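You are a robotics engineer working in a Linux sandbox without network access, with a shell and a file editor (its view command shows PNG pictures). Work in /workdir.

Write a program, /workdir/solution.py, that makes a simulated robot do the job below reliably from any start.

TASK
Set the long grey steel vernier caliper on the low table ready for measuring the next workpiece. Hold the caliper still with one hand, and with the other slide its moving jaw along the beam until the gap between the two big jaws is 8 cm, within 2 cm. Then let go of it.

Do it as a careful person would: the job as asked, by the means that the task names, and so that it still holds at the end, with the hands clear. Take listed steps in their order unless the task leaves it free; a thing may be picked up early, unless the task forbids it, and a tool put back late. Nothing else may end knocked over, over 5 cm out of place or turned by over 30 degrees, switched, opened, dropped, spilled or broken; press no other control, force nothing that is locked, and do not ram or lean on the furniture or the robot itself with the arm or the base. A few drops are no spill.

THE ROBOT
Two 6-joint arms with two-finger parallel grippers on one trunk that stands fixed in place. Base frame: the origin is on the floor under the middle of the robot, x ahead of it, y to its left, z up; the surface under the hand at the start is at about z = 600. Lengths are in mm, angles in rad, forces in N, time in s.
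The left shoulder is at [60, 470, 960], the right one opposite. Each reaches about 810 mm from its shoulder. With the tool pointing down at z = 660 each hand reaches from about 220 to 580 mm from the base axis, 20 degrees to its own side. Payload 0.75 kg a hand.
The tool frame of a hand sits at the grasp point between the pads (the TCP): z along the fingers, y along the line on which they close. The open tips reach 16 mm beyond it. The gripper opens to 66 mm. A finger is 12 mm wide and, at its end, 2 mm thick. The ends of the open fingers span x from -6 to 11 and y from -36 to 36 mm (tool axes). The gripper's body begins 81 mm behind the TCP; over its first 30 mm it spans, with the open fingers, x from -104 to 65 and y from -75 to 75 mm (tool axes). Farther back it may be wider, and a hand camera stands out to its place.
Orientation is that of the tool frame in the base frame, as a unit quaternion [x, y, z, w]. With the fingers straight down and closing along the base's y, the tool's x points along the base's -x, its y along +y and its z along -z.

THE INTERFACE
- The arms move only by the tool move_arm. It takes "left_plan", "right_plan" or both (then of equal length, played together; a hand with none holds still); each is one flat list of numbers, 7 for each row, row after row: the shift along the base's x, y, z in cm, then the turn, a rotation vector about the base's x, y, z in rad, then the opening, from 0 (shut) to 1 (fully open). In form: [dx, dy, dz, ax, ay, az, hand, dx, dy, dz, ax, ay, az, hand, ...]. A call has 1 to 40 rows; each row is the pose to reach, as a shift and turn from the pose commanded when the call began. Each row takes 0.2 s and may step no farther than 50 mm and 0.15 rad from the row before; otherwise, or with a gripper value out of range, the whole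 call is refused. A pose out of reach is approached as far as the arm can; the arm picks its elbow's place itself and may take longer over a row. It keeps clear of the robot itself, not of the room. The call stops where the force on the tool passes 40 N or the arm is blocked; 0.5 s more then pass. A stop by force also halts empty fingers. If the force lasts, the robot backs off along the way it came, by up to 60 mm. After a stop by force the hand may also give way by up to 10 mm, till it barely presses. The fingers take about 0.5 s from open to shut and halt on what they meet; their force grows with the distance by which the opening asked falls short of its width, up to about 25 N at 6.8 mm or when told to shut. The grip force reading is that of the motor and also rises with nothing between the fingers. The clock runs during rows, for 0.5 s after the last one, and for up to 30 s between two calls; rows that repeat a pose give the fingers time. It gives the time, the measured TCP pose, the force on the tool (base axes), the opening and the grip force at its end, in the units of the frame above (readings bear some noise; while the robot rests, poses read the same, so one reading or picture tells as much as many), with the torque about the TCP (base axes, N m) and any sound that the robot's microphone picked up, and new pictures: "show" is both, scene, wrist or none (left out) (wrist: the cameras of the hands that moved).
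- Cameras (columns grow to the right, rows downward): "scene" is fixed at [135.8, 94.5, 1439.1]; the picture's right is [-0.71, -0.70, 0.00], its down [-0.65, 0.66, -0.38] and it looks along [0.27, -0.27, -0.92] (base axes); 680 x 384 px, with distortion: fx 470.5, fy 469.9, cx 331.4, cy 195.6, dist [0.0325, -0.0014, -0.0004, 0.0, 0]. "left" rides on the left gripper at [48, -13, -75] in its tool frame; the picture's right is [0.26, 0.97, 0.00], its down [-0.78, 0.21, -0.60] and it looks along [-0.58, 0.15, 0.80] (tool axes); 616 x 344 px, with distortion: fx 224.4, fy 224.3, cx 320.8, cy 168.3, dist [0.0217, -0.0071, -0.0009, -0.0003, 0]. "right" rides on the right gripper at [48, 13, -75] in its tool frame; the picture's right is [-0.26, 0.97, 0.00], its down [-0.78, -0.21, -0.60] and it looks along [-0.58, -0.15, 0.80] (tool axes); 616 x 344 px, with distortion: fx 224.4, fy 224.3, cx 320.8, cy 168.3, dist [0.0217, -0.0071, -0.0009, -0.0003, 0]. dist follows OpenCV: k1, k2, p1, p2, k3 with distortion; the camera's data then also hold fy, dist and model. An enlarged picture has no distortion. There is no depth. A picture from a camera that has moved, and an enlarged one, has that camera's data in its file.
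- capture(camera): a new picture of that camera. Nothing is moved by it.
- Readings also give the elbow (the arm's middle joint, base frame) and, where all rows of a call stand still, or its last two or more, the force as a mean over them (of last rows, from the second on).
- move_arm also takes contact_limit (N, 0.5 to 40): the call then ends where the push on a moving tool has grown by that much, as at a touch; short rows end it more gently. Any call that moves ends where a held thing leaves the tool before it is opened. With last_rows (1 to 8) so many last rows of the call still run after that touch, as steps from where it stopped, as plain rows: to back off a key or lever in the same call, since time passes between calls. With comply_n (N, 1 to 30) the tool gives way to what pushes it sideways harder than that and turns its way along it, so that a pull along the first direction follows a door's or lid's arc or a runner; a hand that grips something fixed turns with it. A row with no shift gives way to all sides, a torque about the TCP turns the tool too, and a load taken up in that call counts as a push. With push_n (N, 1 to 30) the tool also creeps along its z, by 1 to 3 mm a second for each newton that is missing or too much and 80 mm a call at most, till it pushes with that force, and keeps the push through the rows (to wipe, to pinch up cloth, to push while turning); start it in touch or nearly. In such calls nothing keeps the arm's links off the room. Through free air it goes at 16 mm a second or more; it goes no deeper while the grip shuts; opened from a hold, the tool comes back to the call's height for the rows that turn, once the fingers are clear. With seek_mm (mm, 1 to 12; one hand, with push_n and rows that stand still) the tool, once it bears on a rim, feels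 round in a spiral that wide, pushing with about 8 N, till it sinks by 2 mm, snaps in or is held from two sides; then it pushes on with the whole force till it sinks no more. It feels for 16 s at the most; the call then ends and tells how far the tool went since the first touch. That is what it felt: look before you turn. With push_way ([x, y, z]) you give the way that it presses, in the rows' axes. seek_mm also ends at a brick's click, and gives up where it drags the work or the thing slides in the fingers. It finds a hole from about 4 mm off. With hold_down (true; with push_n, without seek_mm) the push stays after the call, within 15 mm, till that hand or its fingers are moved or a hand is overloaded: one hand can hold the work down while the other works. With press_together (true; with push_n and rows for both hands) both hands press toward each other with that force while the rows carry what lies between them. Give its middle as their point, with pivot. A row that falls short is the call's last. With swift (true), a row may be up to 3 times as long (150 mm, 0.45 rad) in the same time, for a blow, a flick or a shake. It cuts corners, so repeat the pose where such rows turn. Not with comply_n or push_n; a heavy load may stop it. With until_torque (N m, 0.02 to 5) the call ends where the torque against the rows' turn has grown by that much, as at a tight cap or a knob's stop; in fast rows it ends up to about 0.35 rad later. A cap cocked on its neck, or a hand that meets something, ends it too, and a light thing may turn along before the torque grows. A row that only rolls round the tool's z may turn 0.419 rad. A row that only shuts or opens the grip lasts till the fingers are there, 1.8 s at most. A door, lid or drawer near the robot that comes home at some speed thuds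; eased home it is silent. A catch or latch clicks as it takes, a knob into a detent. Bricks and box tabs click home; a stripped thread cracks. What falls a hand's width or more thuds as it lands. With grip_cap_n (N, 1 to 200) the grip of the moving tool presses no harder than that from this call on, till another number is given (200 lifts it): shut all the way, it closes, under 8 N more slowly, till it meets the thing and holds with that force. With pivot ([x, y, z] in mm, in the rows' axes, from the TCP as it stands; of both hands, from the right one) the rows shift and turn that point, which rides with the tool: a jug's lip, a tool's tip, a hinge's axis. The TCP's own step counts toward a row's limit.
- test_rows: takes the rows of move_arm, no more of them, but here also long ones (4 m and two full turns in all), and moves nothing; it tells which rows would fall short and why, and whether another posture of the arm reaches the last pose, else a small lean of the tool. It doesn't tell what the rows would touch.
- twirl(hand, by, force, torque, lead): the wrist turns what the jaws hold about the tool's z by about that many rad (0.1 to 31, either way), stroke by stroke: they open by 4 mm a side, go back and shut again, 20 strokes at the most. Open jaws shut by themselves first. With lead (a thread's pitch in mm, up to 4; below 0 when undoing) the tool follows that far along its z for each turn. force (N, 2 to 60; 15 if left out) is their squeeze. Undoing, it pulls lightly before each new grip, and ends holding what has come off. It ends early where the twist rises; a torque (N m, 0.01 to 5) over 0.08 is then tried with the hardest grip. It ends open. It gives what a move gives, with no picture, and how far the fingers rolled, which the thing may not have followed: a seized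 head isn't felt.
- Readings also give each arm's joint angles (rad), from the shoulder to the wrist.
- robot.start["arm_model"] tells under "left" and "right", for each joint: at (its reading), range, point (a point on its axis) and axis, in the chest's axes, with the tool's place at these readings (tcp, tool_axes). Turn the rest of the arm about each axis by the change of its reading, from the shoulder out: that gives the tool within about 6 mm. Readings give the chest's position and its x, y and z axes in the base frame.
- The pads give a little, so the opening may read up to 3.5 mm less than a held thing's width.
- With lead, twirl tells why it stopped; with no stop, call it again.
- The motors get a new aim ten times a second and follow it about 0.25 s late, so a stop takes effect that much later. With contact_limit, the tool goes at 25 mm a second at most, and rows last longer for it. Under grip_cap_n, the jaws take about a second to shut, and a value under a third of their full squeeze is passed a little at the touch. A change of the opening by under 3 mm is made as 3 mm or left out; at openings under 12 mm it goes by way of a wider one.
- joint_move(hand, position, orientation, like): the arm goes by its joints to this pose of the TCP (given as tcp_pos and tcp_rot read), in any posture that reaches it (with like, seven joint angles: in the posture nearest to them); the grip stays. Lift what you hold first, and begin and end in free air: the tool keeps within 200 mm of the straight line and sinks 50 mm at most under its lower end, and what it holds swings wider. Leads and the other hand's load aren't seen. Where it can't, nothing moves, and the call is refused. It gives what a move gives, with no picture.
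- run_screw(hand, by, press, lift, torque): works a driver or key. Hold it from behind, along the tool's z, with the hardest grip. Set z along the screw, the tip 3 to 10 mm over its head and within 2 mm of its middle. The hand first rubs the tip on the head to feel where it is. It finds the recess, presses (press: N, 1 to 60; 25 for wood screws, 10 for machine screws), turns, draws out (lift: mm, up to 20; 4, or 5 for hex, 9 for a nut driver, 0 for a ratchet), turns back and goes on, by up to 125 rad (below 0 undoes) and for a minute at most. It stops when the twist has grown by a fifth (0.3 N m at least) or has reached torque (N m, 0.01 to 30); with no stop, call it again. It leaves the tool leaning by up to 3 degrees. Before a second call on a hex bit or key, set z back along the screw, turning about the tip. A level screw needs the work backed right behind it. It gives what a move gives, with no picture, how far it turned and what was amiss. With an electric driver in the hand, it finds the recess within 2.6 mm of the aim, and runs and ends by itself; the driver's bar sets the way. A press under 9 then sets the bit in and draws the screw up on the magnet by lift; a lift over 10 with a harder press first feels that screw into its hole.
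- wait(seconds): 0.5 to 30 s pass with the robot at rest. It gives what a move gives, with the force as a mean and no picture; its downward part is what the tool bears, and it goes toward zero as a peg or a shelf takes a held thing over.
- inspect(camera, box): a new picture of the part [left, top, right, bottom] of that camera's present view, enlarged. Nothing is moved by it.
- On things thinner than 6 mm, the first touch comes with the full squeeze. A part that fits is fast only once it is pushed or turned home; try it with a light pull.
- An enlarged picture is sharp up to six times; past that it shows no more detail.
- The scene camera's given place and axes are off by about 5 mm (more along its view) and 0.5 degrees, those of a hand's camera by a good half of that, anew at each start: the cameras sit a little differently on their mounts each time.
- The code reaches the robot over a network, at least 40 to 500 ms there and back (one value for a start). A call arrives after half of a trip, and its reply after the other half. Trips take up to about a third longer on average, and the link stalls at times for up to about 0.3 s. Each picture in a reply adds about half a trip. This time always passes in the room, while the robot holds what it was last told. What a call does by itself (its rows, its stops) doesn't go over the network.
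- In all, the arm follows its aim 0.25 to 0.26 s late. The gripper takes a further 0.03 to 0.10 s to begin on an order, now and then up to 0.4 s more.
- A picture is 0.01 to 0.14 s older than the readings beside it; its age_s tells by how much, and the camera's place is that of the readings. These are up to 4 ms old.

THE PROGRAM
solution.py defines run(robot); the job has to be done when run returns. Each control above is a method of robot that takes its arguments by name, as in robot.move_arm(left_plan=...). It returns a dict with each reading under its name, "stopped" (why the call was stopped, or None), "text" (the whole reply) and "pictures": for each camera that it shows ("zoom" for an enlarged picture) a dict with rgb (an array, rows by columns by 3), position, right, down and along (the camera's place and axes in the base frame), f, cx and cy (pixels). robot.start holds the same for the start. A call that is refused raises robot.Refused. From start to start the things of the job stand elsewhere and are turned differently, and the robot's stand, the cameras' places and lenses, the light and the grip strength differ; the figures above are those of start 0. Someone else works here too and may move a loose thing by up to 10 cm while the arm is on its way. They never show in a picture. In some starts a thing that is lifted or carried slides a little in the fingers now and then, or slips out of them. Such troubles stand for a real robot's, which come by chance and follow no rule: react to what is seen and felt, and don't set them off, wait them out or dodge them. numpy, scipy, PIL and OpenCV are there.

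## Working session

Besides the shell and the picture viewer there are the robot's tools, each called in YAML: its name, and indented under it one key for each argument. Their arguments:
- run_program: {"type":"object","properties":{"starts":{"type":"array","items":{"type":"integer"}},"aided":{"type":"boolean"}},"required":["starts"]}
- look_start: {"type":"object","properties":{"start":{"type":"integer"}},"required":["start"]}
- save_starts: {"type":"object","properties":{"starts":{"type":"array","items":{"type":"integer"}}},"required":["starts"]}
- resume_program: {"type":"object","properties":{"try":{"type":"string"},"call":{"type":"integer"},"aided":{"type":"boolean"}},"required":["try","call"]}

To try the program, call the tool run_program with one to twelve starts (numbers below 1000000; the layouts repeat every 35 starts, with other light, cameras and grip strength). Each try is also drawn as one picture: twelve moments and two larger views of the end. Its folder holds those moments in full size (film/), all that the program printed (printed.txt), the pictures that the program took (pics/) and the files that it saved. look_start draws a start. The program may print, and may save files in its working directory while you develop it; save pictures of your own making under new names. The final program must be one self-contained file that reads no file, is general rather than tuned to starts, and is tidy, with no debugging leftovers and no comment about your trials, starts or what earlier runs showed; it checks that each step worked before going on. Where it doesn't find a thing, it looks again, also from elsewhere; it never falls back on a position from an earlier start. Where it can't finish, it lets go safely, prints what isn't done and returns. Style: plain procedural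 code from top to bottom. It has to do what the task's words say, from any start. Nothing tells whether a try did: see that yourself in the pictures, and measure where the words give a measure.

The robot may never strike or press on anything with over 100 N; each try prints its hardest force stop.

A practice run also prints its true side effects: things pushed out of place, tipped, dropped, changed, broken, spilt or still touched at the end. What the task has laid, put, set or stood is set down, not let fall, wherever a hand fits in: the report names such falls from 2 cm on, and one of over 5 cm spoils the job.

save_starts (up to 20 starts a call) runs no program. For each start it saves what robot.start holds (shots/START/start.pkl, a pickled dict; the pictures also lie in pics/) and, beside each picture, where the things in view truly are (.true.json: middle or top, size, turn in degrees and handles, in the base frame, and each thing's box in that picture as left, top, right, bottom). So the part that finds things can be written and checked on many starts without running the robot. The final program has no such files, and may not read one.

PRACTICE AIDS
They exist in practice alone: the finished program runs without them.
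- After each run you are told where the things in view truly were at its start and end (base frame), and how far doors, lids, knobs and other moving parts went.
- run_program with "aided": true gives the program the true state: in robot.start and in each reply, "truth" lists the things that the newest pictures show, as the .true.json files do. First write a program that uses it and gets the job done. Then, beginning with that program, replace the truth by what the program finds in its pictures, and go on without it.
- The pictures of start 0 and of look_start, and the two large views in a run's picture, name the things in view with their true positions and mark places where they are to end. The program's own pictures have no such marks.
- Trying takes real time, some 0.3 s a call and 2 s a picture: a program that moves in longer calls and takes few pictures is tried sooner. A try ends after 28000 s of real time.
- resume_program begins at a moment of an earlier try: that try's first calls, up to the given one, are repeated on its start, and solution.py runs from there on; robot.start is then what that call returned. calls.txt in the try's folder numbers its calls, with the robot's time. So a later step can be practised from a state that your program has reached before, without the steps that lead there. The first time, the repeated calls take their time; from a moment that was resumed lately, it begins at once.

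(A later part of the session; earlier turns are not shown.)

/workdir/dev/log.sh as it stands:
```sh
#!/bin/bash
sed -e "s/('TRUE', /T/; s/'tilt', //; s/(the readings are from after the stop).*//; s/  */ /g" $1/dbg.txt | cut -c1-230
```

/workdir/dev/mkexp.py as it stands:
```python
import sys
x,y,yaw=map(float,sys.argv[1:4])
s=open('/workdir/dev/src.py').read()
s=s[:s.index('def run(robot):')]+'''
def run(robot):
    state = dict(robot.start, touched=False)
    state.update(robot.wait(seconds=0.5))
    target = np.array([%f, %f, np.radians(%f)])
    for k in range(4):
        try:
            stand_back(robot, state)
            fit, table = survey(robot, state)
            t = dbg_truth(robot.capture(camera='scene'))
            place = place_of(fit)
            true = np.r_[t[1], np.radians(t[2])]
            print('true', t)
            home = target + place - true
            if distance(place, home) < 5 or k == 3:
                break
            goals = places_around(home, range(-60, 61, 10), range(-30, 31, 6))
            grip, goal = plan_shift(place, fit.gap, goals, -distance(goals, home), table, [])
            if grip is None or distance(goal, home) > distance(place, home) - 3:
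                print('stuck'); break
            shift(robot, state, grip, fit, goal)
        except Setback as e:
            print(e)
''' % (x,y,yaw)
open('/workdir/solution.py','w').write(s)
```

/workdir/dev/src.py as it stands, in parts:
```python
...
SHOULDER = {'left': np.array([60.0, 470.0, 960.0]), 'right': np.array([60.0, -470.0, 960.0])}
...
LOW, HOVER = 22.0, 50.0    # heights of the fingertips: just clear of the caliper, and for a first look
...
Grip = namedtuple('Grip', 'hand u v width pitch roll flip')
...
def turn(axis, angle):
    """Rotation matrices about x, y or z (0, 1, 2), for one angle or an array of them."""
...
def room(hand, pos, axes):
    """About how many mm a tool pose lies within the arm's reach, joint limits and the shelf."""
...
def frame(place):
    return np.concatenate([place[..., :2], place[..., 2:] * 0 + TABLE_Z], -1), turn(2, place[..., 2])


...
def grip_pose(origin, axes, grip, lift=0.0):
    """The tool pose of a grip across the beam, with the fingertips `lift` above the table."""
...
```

resume_program:
  try: "026_start18"
  call: 188
  aided: true

```text
start 18: the program ran to its end; ended at 319 s after 5 calls; force stops 0; side effects: caliper was pushed out of place; picture: runs/032_start18/film.png
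truly, at the start (base frame, mm): long vernier caliper middle [383.0, 70.0, 604.0], turned 103.0 degrees; long vernier caliper slider middle [405.0, -32.0, 603.0], slid to 2.0 (shut 0.0, open 200.0); long vernier caliper lock screw middle [365.0, -33.0, 605.0], turned to 0.0 degrees (shut 0.0, open 90.0); dark steel plate middle [545.0, -363.0, 603.0], turned 90.0 degrees; pipe wrench middle [780.0, 55.0, 615.0], turned 176.0 degrees
truly, at the end (base frame, mm): long vernier caliper middle [491.0, 21.0, 604.0], turned 69.0 degrees; long vernier caliper slider middle [479.0, -5.0, 603.0], slid to 78.8 (shut 0.0, open 200.0); dark steel plate middle [545.0, -363.0, 603.0], turned 90.0 degrees; long vernier caliper lock screw middle [445.0, 17.0, 605.0], turned to 0.0 degrees (shut 0.0, open 90.0)
truly, parts that move: long vernier caliper slider slides from 0 (shut) to 200 (open) mm: 2 at the start, 2 to 78.8 on the way, 78.8 at the end; long vernier caliper lock screw turns from 0 (shut) to 90 (open) degrees: 0 at the start, 0 to 0 on the way, 0 at the end
true ('TRUE', [418.0, -116.0], 69.0, 'tilt', 0, [600.0, 607.0], 78.8)
stuck
```

```bash
cd /workdir; python3 dev/mkexp.py 420 -113 77
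```

```text
(no output)
```

resume_program:
  try: "026_start18"
  call: 15
  aided: true

```text
start 18: the program ran to its end; ended at 116 s after 56 calls; force stops 0; side effects: caliper was pushed out of place; picture: runs/033_start18/film.png
truly, at the start (base frame, mm): long vernier caliper middle [383.0, 70.0, 604.0], turned 103.0 degrees; long vernier caliper slider middle [405.0, -32.0, 603.0], slid to 2.0 (shut 0.0, open 200.0); long vernier caliper lock screw middle [365.0, -33.0, 605.0], turned to 0.0 degrees (shut 0.0, open 90.0); dark steel plate middle [545.0, -363.0, 603.0], turned 90.0 degrees; pipe wrench middle [780.0, 55.0, 615.0], turned 176.0 degrees
truly, at the end (base frame, mm): long vernier caliper middle [475.0, 32.0, 604.0], turned 77.0 degrees; long vernier caliper slider middle [450.0, -70.0, 603.0], slid to 2.5 (shut 0.0, open 200.0); dark steel plate middle [545.0, -363.0, 603.0], turned 90.0 degrees; long vernier caliper lock screw middle [413.0, -53.0, 605.0], turned to 0.0 degrees (shut 0.0, open 90.0)
truly, parts that move: long vernier caliper slider slides from 0 (shut) to 200 (open) mm: 2 at the start, 2 to 2.6 on the way, 2.5 at the end; long vernier caliper lock screw turns from 0 (shut) to 90 (open) degrees: 0 at the start, 0 to 0 on the way, 0 at the end
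true ('TRUE', [427.0, -113.0], 75.0, 'tilt', 0, [600.0, 607.0], 2.6)
true ('TRUE', [422.0, -114.0], 77.0, 'tilt', 0, [600.0, 607.0], 2.5)
```

```bash
cd /workdir; python3 dev/mkexp.py 489 -155 153; tail -4 runs/026_start12/calls.txt; tail -4 runs/026_start19/calls.txt
```

```text
169 262.4 s move_arm
170 269.8 s move_arm
171 269.9 s capture
172 271.8 s inspect
301 492.2 s move_arm
302 499.6 s move_arm
303 499.9 s capture
304 502.2 s inspect
```

resume_program:
  try: "026_start12"
  call: 170
  aided: true

```text
start 12: the program ran to its end; ended at 403 s after 100 calls; force stops 0; side effects: none; picture: runs/034_start12/film.png
truly, at the start (base frame, mm): long vernier caliper middle [361.0, -68.0, 604.0], turned 153.0 degrees; long vernier caliper slider middle [453.0, -118.0, 603.0], slid to 2.0 (shut 0.0, open 200.0); long vernier caliper lock screw middle [428.0, -150.0, 605.0], turned to 0.0 degrees (shut 0.0, open 90.0); dark steel plate middle [595.0, -413.0, 603.0], turned 90.0 degrees; pipe wrench middle [830.0, 5.0, 615.0], turned 176.0 degrees
truly, at the end (base frame, mm): long vernier caliper middle [358.0, -71.0, 604.0], turned 152.0 degrees; long vernier caliper slider middle [382.0, -86.0, 603.0], slid to 78.3 (shut 0.0, open 200.0); dark steel plate middle [595.0, -413.0, 603.0], turned 90.0 degrees; long vernier caliper lock screw middle [357.0, -117.0, 605.0], turned to 0.0 degrees (shut 0.0, open 90.0)
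truly, parts that move: long vernier caliper slider slides from 0 (shut) to 200 (open) mm: 2 at the start, 1.3 to 79.1 on the way, 78.3 at the end; long vernier caliper lock screw turns from 0 (shut) to 90 (open) degrees: 0 at the start, 0 to 0 on the way, 0 at the end
true ('TRUE', [521.0, -68.0], 162.0, 'tilt', 0, [600.0, 607.0], 78.9)
true ('TRUE', [491.0, -161.0], 154.0, 'tilt', 0, [600.0, 607.0], 78.3)
true ('TRUE', [485.0, -160.0], 152.0, 'tilt', 0, [600.0, 607.0], 78.3)
```

```bash
cd /workdir/dev; cat t2.py; ls; ls ../shots | head -50; nproc
```

```text
from src import *
import json,time,sys
ims=[]
for y in (150,50,0):
    p=np.array([211.,y,616]); print(room('left',p,turn(1,np.pi)))
for i in range(20):
    s=pickle.load(open(f'../shots/{i}/start.pkl','rb')); pic=read_picture(s['pictures']['scene'])
    t=time.time()
    fit=find_anywhere(pic,0.005); table=bare_table(pic,fit); place=place_of(fit); gap=2
    t1=time.time()
    im=np.zeros(table[0].shape+(3,),np.uint8); im[...,1]=table[0]*150; im[...,2]=table[1]*150
    im=cv2.resize(im.transpose(1,0,2)[::-1,::-1],None,fx=1.6,fy=1.6,interpolation=0)
    need=LEAST_ROOM
    merit,pairs=plan_job(place[None],gap,need)
    G=lambda g:(g.hand[0],round(g.u),*np.degrees(g[4:6]).round().tolist(),g.flip)
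    out=''
    def draw(pl,col):
        o,a=frame(pl)
        for sh,*_ in PARTS:
            c=o+np.array(sh)@a[:,:2].T
            cv2.polylines(im,[np.c_[(500-c[:,1])/5*1.6,(800-c[:,0])/5*1.6].astype(np.int32)],True,col,1)
    draw(place,(255,255,255))
    if pairs[0] is not None: out=('static',[G(g) for g in pairs[0]],merit.round())
    else:
        try: grip,goal=plan_reach(place,gap,place,table,[],[])
        except Setback: grip=None
        if grip is None: out='NONE'
        else:
            draw(goal,(255,255,0))
            m,pr=plan_job(goal[None],gap,12);k=0
            back = places_around(place, range(-60, 61, 10), range(-30, 31, 6))
            g2,b=plan_shift(goal,80,back,-distance(back,place),table,[])
            out=('shift',G(grip),round(float(distance(goal,place))),round(np.degrees(goal[2]-place[2])),[G(g) for g in pr[k] or []],m.round(),'back',g2 and (G(g2),round(float(distance(b,place)))))
    print(i,round(fit.match,2),round(fit.gap),out,round(t1-t,1),round(time.time()-t1,1))
    cv2.putText(im,str(i),(5,20),0,0.7,(0,255,255),2); ims.append(im)
cv2.imwrite('a.png',np.vstack([np.hstack(ims[r:r+5]) for r in range(0,20,5)]))
a.png
b.png
e1.py
e2.py
lib0.py
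log.sh
m0.png
m1.png
mkexp.py
mont.py
moves.py
plan0.py
r1.py
r2.py
r3.py
r4.py
rect.py
rows.pkl
show.py
src.py
src_v1.py
sum.sh
t1.py
t2.py
t3.py
t4.py
t5.py
t6.py
t7.py
t8.py
tile.py
vis.py
0
1
10
11
12
13
14
15
16
17
18
19
2
3
4
5
6
7
8
9
2
```

View /workdir/runs/026_start16/film.png

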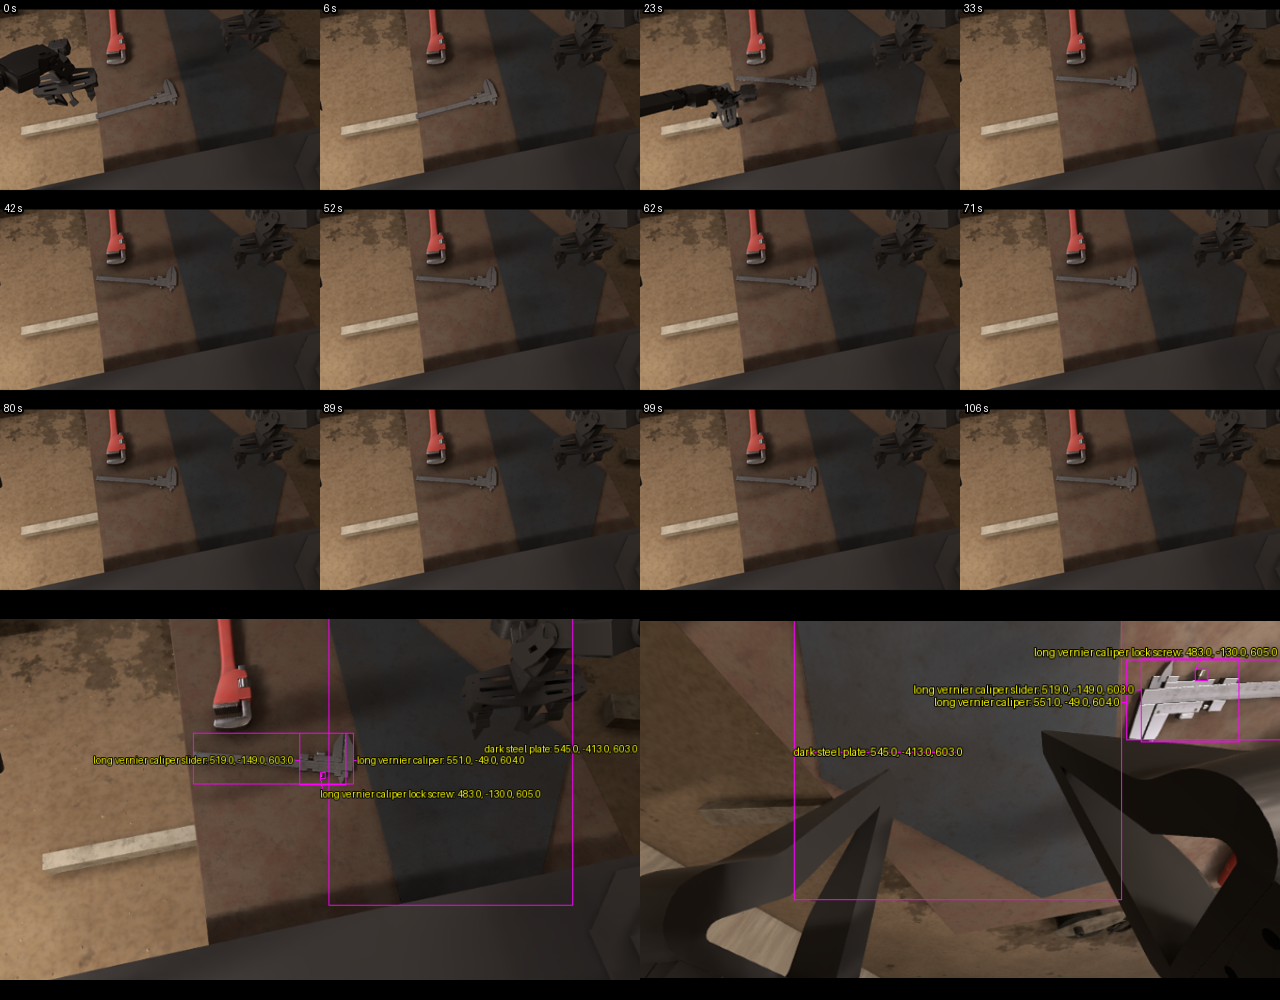

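```bash
cd /workdir/dev; cat > t9.py <<'E'
from src import *
import json
rng=np.random.default_rng(0)
def gp(origin, axes, hand,u,v,pitch,roll,flip,twist, lift=0.0):
    spot=origin+axes@np.array([u,v,0.])
    return grip_pose(spot, axes@turn(2,twist), Grip(hand,0,0,0,pitch,roll,flip), lift)
def best(places,us,v,pitches,rolls,twist):
    o,a=frame(places); b=np.full(len(places),-999.)
    for hand,u,p,r,f in product(SHOULDER,us,np.radians(pitches),np.radians(rolls),(0,1)):
        b=np.maximum(b,np.minimum(*[room(hand,*gp(o,a,hand,u,v,p,r,f,twist,l)) for l in (0,LOW)]))
    return b
homes=[]
import glob
for i in range(20):
    T=json.load(open(glob.glob(f'../shots/{i}/pics/*scene.true.json')[0]))
    T=T if isinstance(T,list) else T.get('things',T)
    c=[t for t in T if t['name']=='long vernier caliper'][0]
    a=np.radians(c['yaw']); homes.append(np.r_[np.array(c['centre'][:2]) - 154 * np.array([np.cos(a), np.sin(a)]) + 19.3 * np.array([-np.sin(a), np.cos(a)]),a])
homes=np.array(homes); print(np.round(homes*[1,1,57.3]))
np.save('homes.npy',homes)
P=[];I=[]
for i,h in enumerate(homes):
    for k in range(100):
        d=rng.uniform(45,100); al=np.radians(rng.uniform(-90,70)); t=np.radians(rng.uniform(-28,28))
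        c=h[:2]+70*np.array([np.cos(h[2]),np.sin(h[2])])+d*np.array([np.cos(al),np.sin(al)])
        P.append(np.r_[c-70*np.array([np.cos(h[2]+t),np.sin(h[2]+t)]),h[2]+t]); I.append(i)
P=np.array(P+[[488,-191,np.radians(73)],[427,-113,np.radians(75)]]);I=np.array(I+[20,21])
beam=range(125,290,20)
opts={'now':best(P,beam,0,(-25,-12,0,12,25),(-10,-5,0,5,10),0),
'pitch35':best(P,beam,0,(-35,-25,-12,0,12,25,35),(-10,-5,0,5,10),0),
'roll15':best(P,beam,0,(-35,-25,-12,0,12,25,35),(-15,-10,-5,0,5,10,15),0),
'roll25':best(P,beam,0,(-35,-25,-12,0,12,25,35),(-25,-10,-5,0,5,10,25),0),
'block':best(P,[93.6],-3.3,(-35,-25,-12,0,12,25,35),(-6,0,6),0),
'jaws':best(P,[20],-38,(-35,-25,-12,0,12,25,35),(-6,0,6),np.pi/2),
'small':best(P,[20],24,(-35,-25,-12,0,12,25,35),(-6,0,6),np.pi/2)}
for k,b in opts.items():
    b2=np.maximum(b,opts['pitch35']) if k in('block','jaws','small') else b
    print(k,[round((b2>t).mean(),3) for t in (0,8,16)],b[-2:].round(), {i:int((b2[I==i]<12).sum()) for i in range(20) if (b2[I==i]<12).any()})
E
python3 t9.py
```

```text
[[ 257.  -64.   20.]
 [ 253. -146.   96.]
 [ 455. -150.  176.]
 [ 345.  -74.  122.]
 [ 363. -106.  115.]
 [ 367. -127.   88.]
 [ 395.  -88.  139.]
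 [ 431.  -88.  157.]
 [ 496. -138. -177.]
 [ 345.  -79.   85.]
 [ 482.  -69.  162.]
 [ 438.  -10.  169.]
 [ 489. -155.  153.]
 [ 441.  -57.  132.]
 [ 270.  -81.   79.]
 [ 490.   15.  167.]
 [ 440. -182.   94.]
 [ 466.  -93.  153.]
 [ 399.  -84.  103.]
 [ 450.  -92.  148.]]
now [np.float64(0.987), np.float64(0.981), np.float64(0.968)] [-4. 39.] {0: 25, 5: 6, 9: 1, 16: 21}
pitch35 [np.float64(0.991), np.float64(0.983), np.float64(0.969)] [ 1. 39.] {0: 24, 5: 5, 9: 1, 16: 20}
roll15 [np.float64(0.994), np.float64(0.988), np.float64(0.979)] [ 6. 39.] {0: 11, 5: 4, 9: 1, 16: 14}
roll25 [np.float64(0.998), np.float64(0.994), np.float64(0.982)] [ 6. 44.] {0: 8, 5: 2, 16: 9}
block [np.float64(0.997), np.float64(0.994), np.float64(0.986)] [18. 13.] {0: 7, 9: 1, 16: 13}
jaws [np.float64(1.0), np.float64(0.999), np.float64(0.996)] [35. 30.] {9: 1, 16: 5}
small [np.float64(1.0), np.float64(1.0), np.float64(0.999)] [49. 42.] {16: 1}
```

```bash
cd /workdir; for r in 7 13 19; do echo "=== $r"; dev/log.sh runs/026_start$r | grep -B7 -E "SETBACK a (move|grip)" | cut -c1-260; done
```

```text
=== 7
 46.3 right d [0. 0. 3.] [0. 0. 0.] -> [309.5 -47.5 617.2] F [10.5, 14.7, -17.8] w 16.5 T[423.0, -101.0], 156.0, 1, [598.0, 610.0], 1.9) 
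 48.1 right d [ 5.9 10.7 5.1] [ 1.2 -1. -7.1] -> [312.7 -40.8 620. ] F [6.4, 8.6, -14.5] w 16.5 T[419.0, -108.0], 149.0, 1, [598.0, 614.0], 1.9) 
 49.9 right d [2.8 7.4 2.3] [ 1.1 -0.3 -7.1] -> [317. -33.3 622.8] F [9.9, 11.2, -14.3] w 16.5 T[415.0, -113.0], 142.0, 2, [601.0, 617.0], 1.9) 
 51.8 right d [-1.7 3.6 -0.5] [ 0.1 0.5 -7.5] -> [314.8 -27.9 622.3] F [12.5, 17.2, -16.5] w 16.5 T[403.0, -120.0], 134.0, 2, [600.0, 616.0], 2.0) 
 53.4 right d [-0. 2.3 0. ] [ 0. 0.3 -6.7] -> [315.1 -25.7 623. ] F [12.7, 17.1, -16.5] w 16.5 T[391.0, -128.0], 127.0, 1, [601.0, 616.0], 2.0) 
 55.2 right d [-1.2 4.4 -0.7] [ 0.2 0.6 -7.4] -> [314.3 -21.9 622.8] F [9.5, 12.3, -14.8] w 16.5 T[379.0, -132.0], 120.0, 1, [600.0, 616.0], 2.0) 
 57.8 right d [-1.4 5.4 -0.5] [ 0.4 0.4 -6.9] -> [312.8 -15.8 623.6] F [2.8, 5.4, -0.8] w 0.0 T[365.0, -134.0], 113.0, 0, [600.0, 607.0], 2.0) stopped in row 6 (right hand): the held thing left the tool; the commanded pose is now 
 SETBACK a move was stopped: stopped in row 6 (right hand): the held thing left the tool; the commanded pose is now the measured one
=== 13
 212.6 left d [0. 0. 3.] [0. 0. 0.] -> [281.4 62.7 614.7] F [7.3, -13.7, -9.6] w 16.5 T[317.0, -139.0], 99.0, 0, [600.0, 607.0], 73.4) 
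 213.6 left d [0. 0. 3.] [0. 0. 0.] -> [280.1 65.2 614.7] F [6.1, -13.6, -12.2] w 16.5 T[315.0, -136.0], 99.0, 0, [600.0, 607.0], 73.4) 
 214.6 left d [0. 0. 3.] [0. 0. 0.] -> [279.4 66.6 616. ] F [7.7, -13.9, -14.2] w 16.5 T[312.0, -134.0], 98.0, 0, [600.0, 609.0], 73.4) 
 215.7 left d [0. 0. 3.] [0. 0. 0.] -> [278.7 67.5 617.9] F [5.0, -10.2, -14.5] w 16.5 T[311.0, -133.0], 98.0, 1, [600.0, 612.0], 73.4) 
 217.3 left d [ 6.5 -2. 3. ] [-1.7 -0.8 5.6] -> [282.9 64.9 620.6] F [6.8, -14.3, -14.7] w 16.5 T[334.0, -133.0], 103.0, 1, [600.0, 615.0], 73.4) 
 219.0 left d [3.9 7. 0.3] [-0.3 -0.1 6.1] -> [288.3 71.4 622. ] F [7.3, -14.7, -14.2] w 16.5 T[360.0, -121.0], 109.0, 2, [600.0, 618.0], 73.4) 
 221.3 left d [ 0.3 6.4 -1.1] [-0.3 0.4 5.7] -> [288.8 77.4 621.9] F [1.2, -1.6, 0.1] w 0.0 T[377.0, -109.0], 114.0, 0, [600.0, 607.0], 73.4) stopped in row 5 (left hand): the held thing left the tool; the commanded pose is now th
 SETBACK a move was stopped: stopped in row 5 (left hand): the held thing left the tool; the commanded pose is now the measured one
--
 263.5 left d [0. 0. 8.7] [0. 0. 0.] -> [268. 114.7 614.9] F [3.7, -7.2, -4.6] w 27.0 T[377.0, -109.0], 114.0, 0, [600.0, 607.0], 73.4) 
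 265.0 left d [0 0 0] [0. 0. 0.] -> [266.9 114.4 614.8] F [0.9, -2.2, -0.3] w 16.5 T[377.0, -109.0], 115.0, 0, [600.0, 607.0], 73.4) 
 266.0 left d [0. 0. 3.] [0. 0. 0.] -> [266.8 114.8 614.9] F [3.0, -5.7, -4.7] w 16.5 T[376.0, -108.0], 115.0, 0, [600.0, 607.0], 73.4) 
 267.1 left d [0. 0. 3.] [0. 0. 0.] -> [265.7 116.6 614.8] F [4.6, -10.2, -8.8] w 16.5 T[375.0, -107.0], 115.0, 0, [600.0, 607.0], 73.4) 
 268.1 left d [0. 0. 3.] [0. 0. 0.] -> [264.8 118.2 615.8] F [5.9, -11.2, -12.2] w 16.5 T[373.0, -105.0], 115.0, 0, [600.0, 608.0], 73.4) 
 269.1 left d [0. 0. 3.] [0. 0. 0.] -> [264.6 118.8 617.4] F [5.9, -10.1, -15.9] w 16.5 T[373.0, -105.0], 115.0, 1, [600.0, 611.0], 73.4) 
 270.9 left d [ 1.8 -1.4 3.4] [-1.1 -0.5 4.6] -> [265.3 116.9 622.3] F [3.8, -6.7, -3.5] w 0.0 T[373.0, -104.0], 115.0, 0, [600.0, 607.0], 73.4) stopped in row 4 (left hand): the held thing left the tool; the commanded pose is now
 SETBACK a move was stopped: stopped in row 4 (left hand): the held thing left the tool; the commanded pose is now the measured one
=== 19
 67.5 right d [0. 0. 3.] [0. 0. 0.] -> [355.4 -52.1 616.8] F [9.5, 17.2, -10.8] w 16.4 T[499.0, -129.0], 150.0, 0, [600.0, 607.0], 2.1) 
 68.7 right d [0. 0. 3.] [0. 0. 0.] -> [354.8 -53.2 616.6] F [9.4, 15.8, -12.3] w 16.4 T[498.0, -130.0], 150.0, 0, [600.0, 607.0], 2.1) 
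 69.9 right d [0. 0. 3.] [0. 0. 0.] -> [353.2 -55.8 617.3] F [6.9, 13.6, -12.3] w 16.4 T[496.0, -133.0], 150.0, 0, [600.0, 608.0], 2.1) 
 71.1 right d [0. 0. 3.] [0. 0. 0.] -> [352.1 -57.2 619.2] F [9.4, 15.6, -16.2] w 16.4 T[495.0, -135.0], 150.0, 1, [600.0, 611.0], 2.1) 
 73.0 right d [ 1. 11.4 3.7] [ 1. -0.6 7.6] -> [353. -50.5 620.5] F [5.9, 8.4, -12.3] w 16.4 T[505.0, -110.0], 157.0, 1, [600.0, 614.0], 2.1) 
 75.2 right d [-3.8 7.9 2.4] [ 0.7 -0.6 8.7] -> [351.1 -40.3 624.1] F [11.2, 18.2, -15.8] w 16.4 T[512.0, -74.0], 166.0, 3, [599.0, 622.0], 2.1) 
 77.5 right d [-5.6 0.8 -1.2] [-0.5 -0.3 7.7] -> [345.5 -36.3 626.7] F [0.7, -1.3, 0.1] w 0.0 T[510.0, -65.0], 168.0, 0, [600.0, 607.0], 2.1) stopped in row 6 (right hand): the held thing left the tool; the commanded pose is now t
 SETBACK a move was stopped: stopped in row 6 (right hand): the held thing left the tool; the commanded pose is now the measured one
--
 332.4 left d [0. 0. 3.] [0. 0. 0.] -> [304.6 138. 616.6] F [3.2, -6.7, -5.2] w 16.4 T[349.0, -119.0], 100.0, 0, [600.0, 607.0], 79.4) 
 333.6 left d [0. 0. 3.] [0. 0. 0.] -> [303.2 139.9 616.5] F [7.1, -11.5, -11.0] w 16.4 T[345.0, -117.0], 99.0, 0, [600.0, 607.0], 79.2) 
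 334.8 left d [0. 0. 3.] [0. 0. 0.] -> [301.7 142.1 616.6] F [7.5, -10.8, -12.6] w 16.4 T[343.0, -115.0], 99.0, 0, [600.0, 608.0], 79.1) 
 336.0 left d [0. 0. 3.] [0. 0. 0.] -> [301.1 143.3 618.4] F [5.4, -8.3, -15.7] w 16.4 T[342.0, -113.0], 99.0, 0, [600.0, 610.0], 79.1) 
 337.1 left d [0. 0. 3.] [0. 0. 0.] -> [300.9 143.5 620.4] F [5.9, -11.9, -16.3] w 16.4 T[342.0, -113.0], 99.0, 1, [600.0, 612.0], 79.1) 
 338.9 left d [ -3.4 -16.4 2.2] [-0.9 -0.8 6.4] -> [297.4 131.6 624.4] F [-2.3, 4.4, -5.9] w 16.4 T[369.0, -119.0], 106.0, 2, [600.0, 616.0], 79.1) 
 340.7 left d [ -6.6 -16.7 -1.8] [-0.6 -0.1 6.2] -> [295.5 109.9 631.1] F [-5.1, 11.3, 4.3] w 17.2 T[390.0, -132.0], 111.0, 0, [600.0, 607.0], 79.1) 
 SETBACK a grip was lost
```

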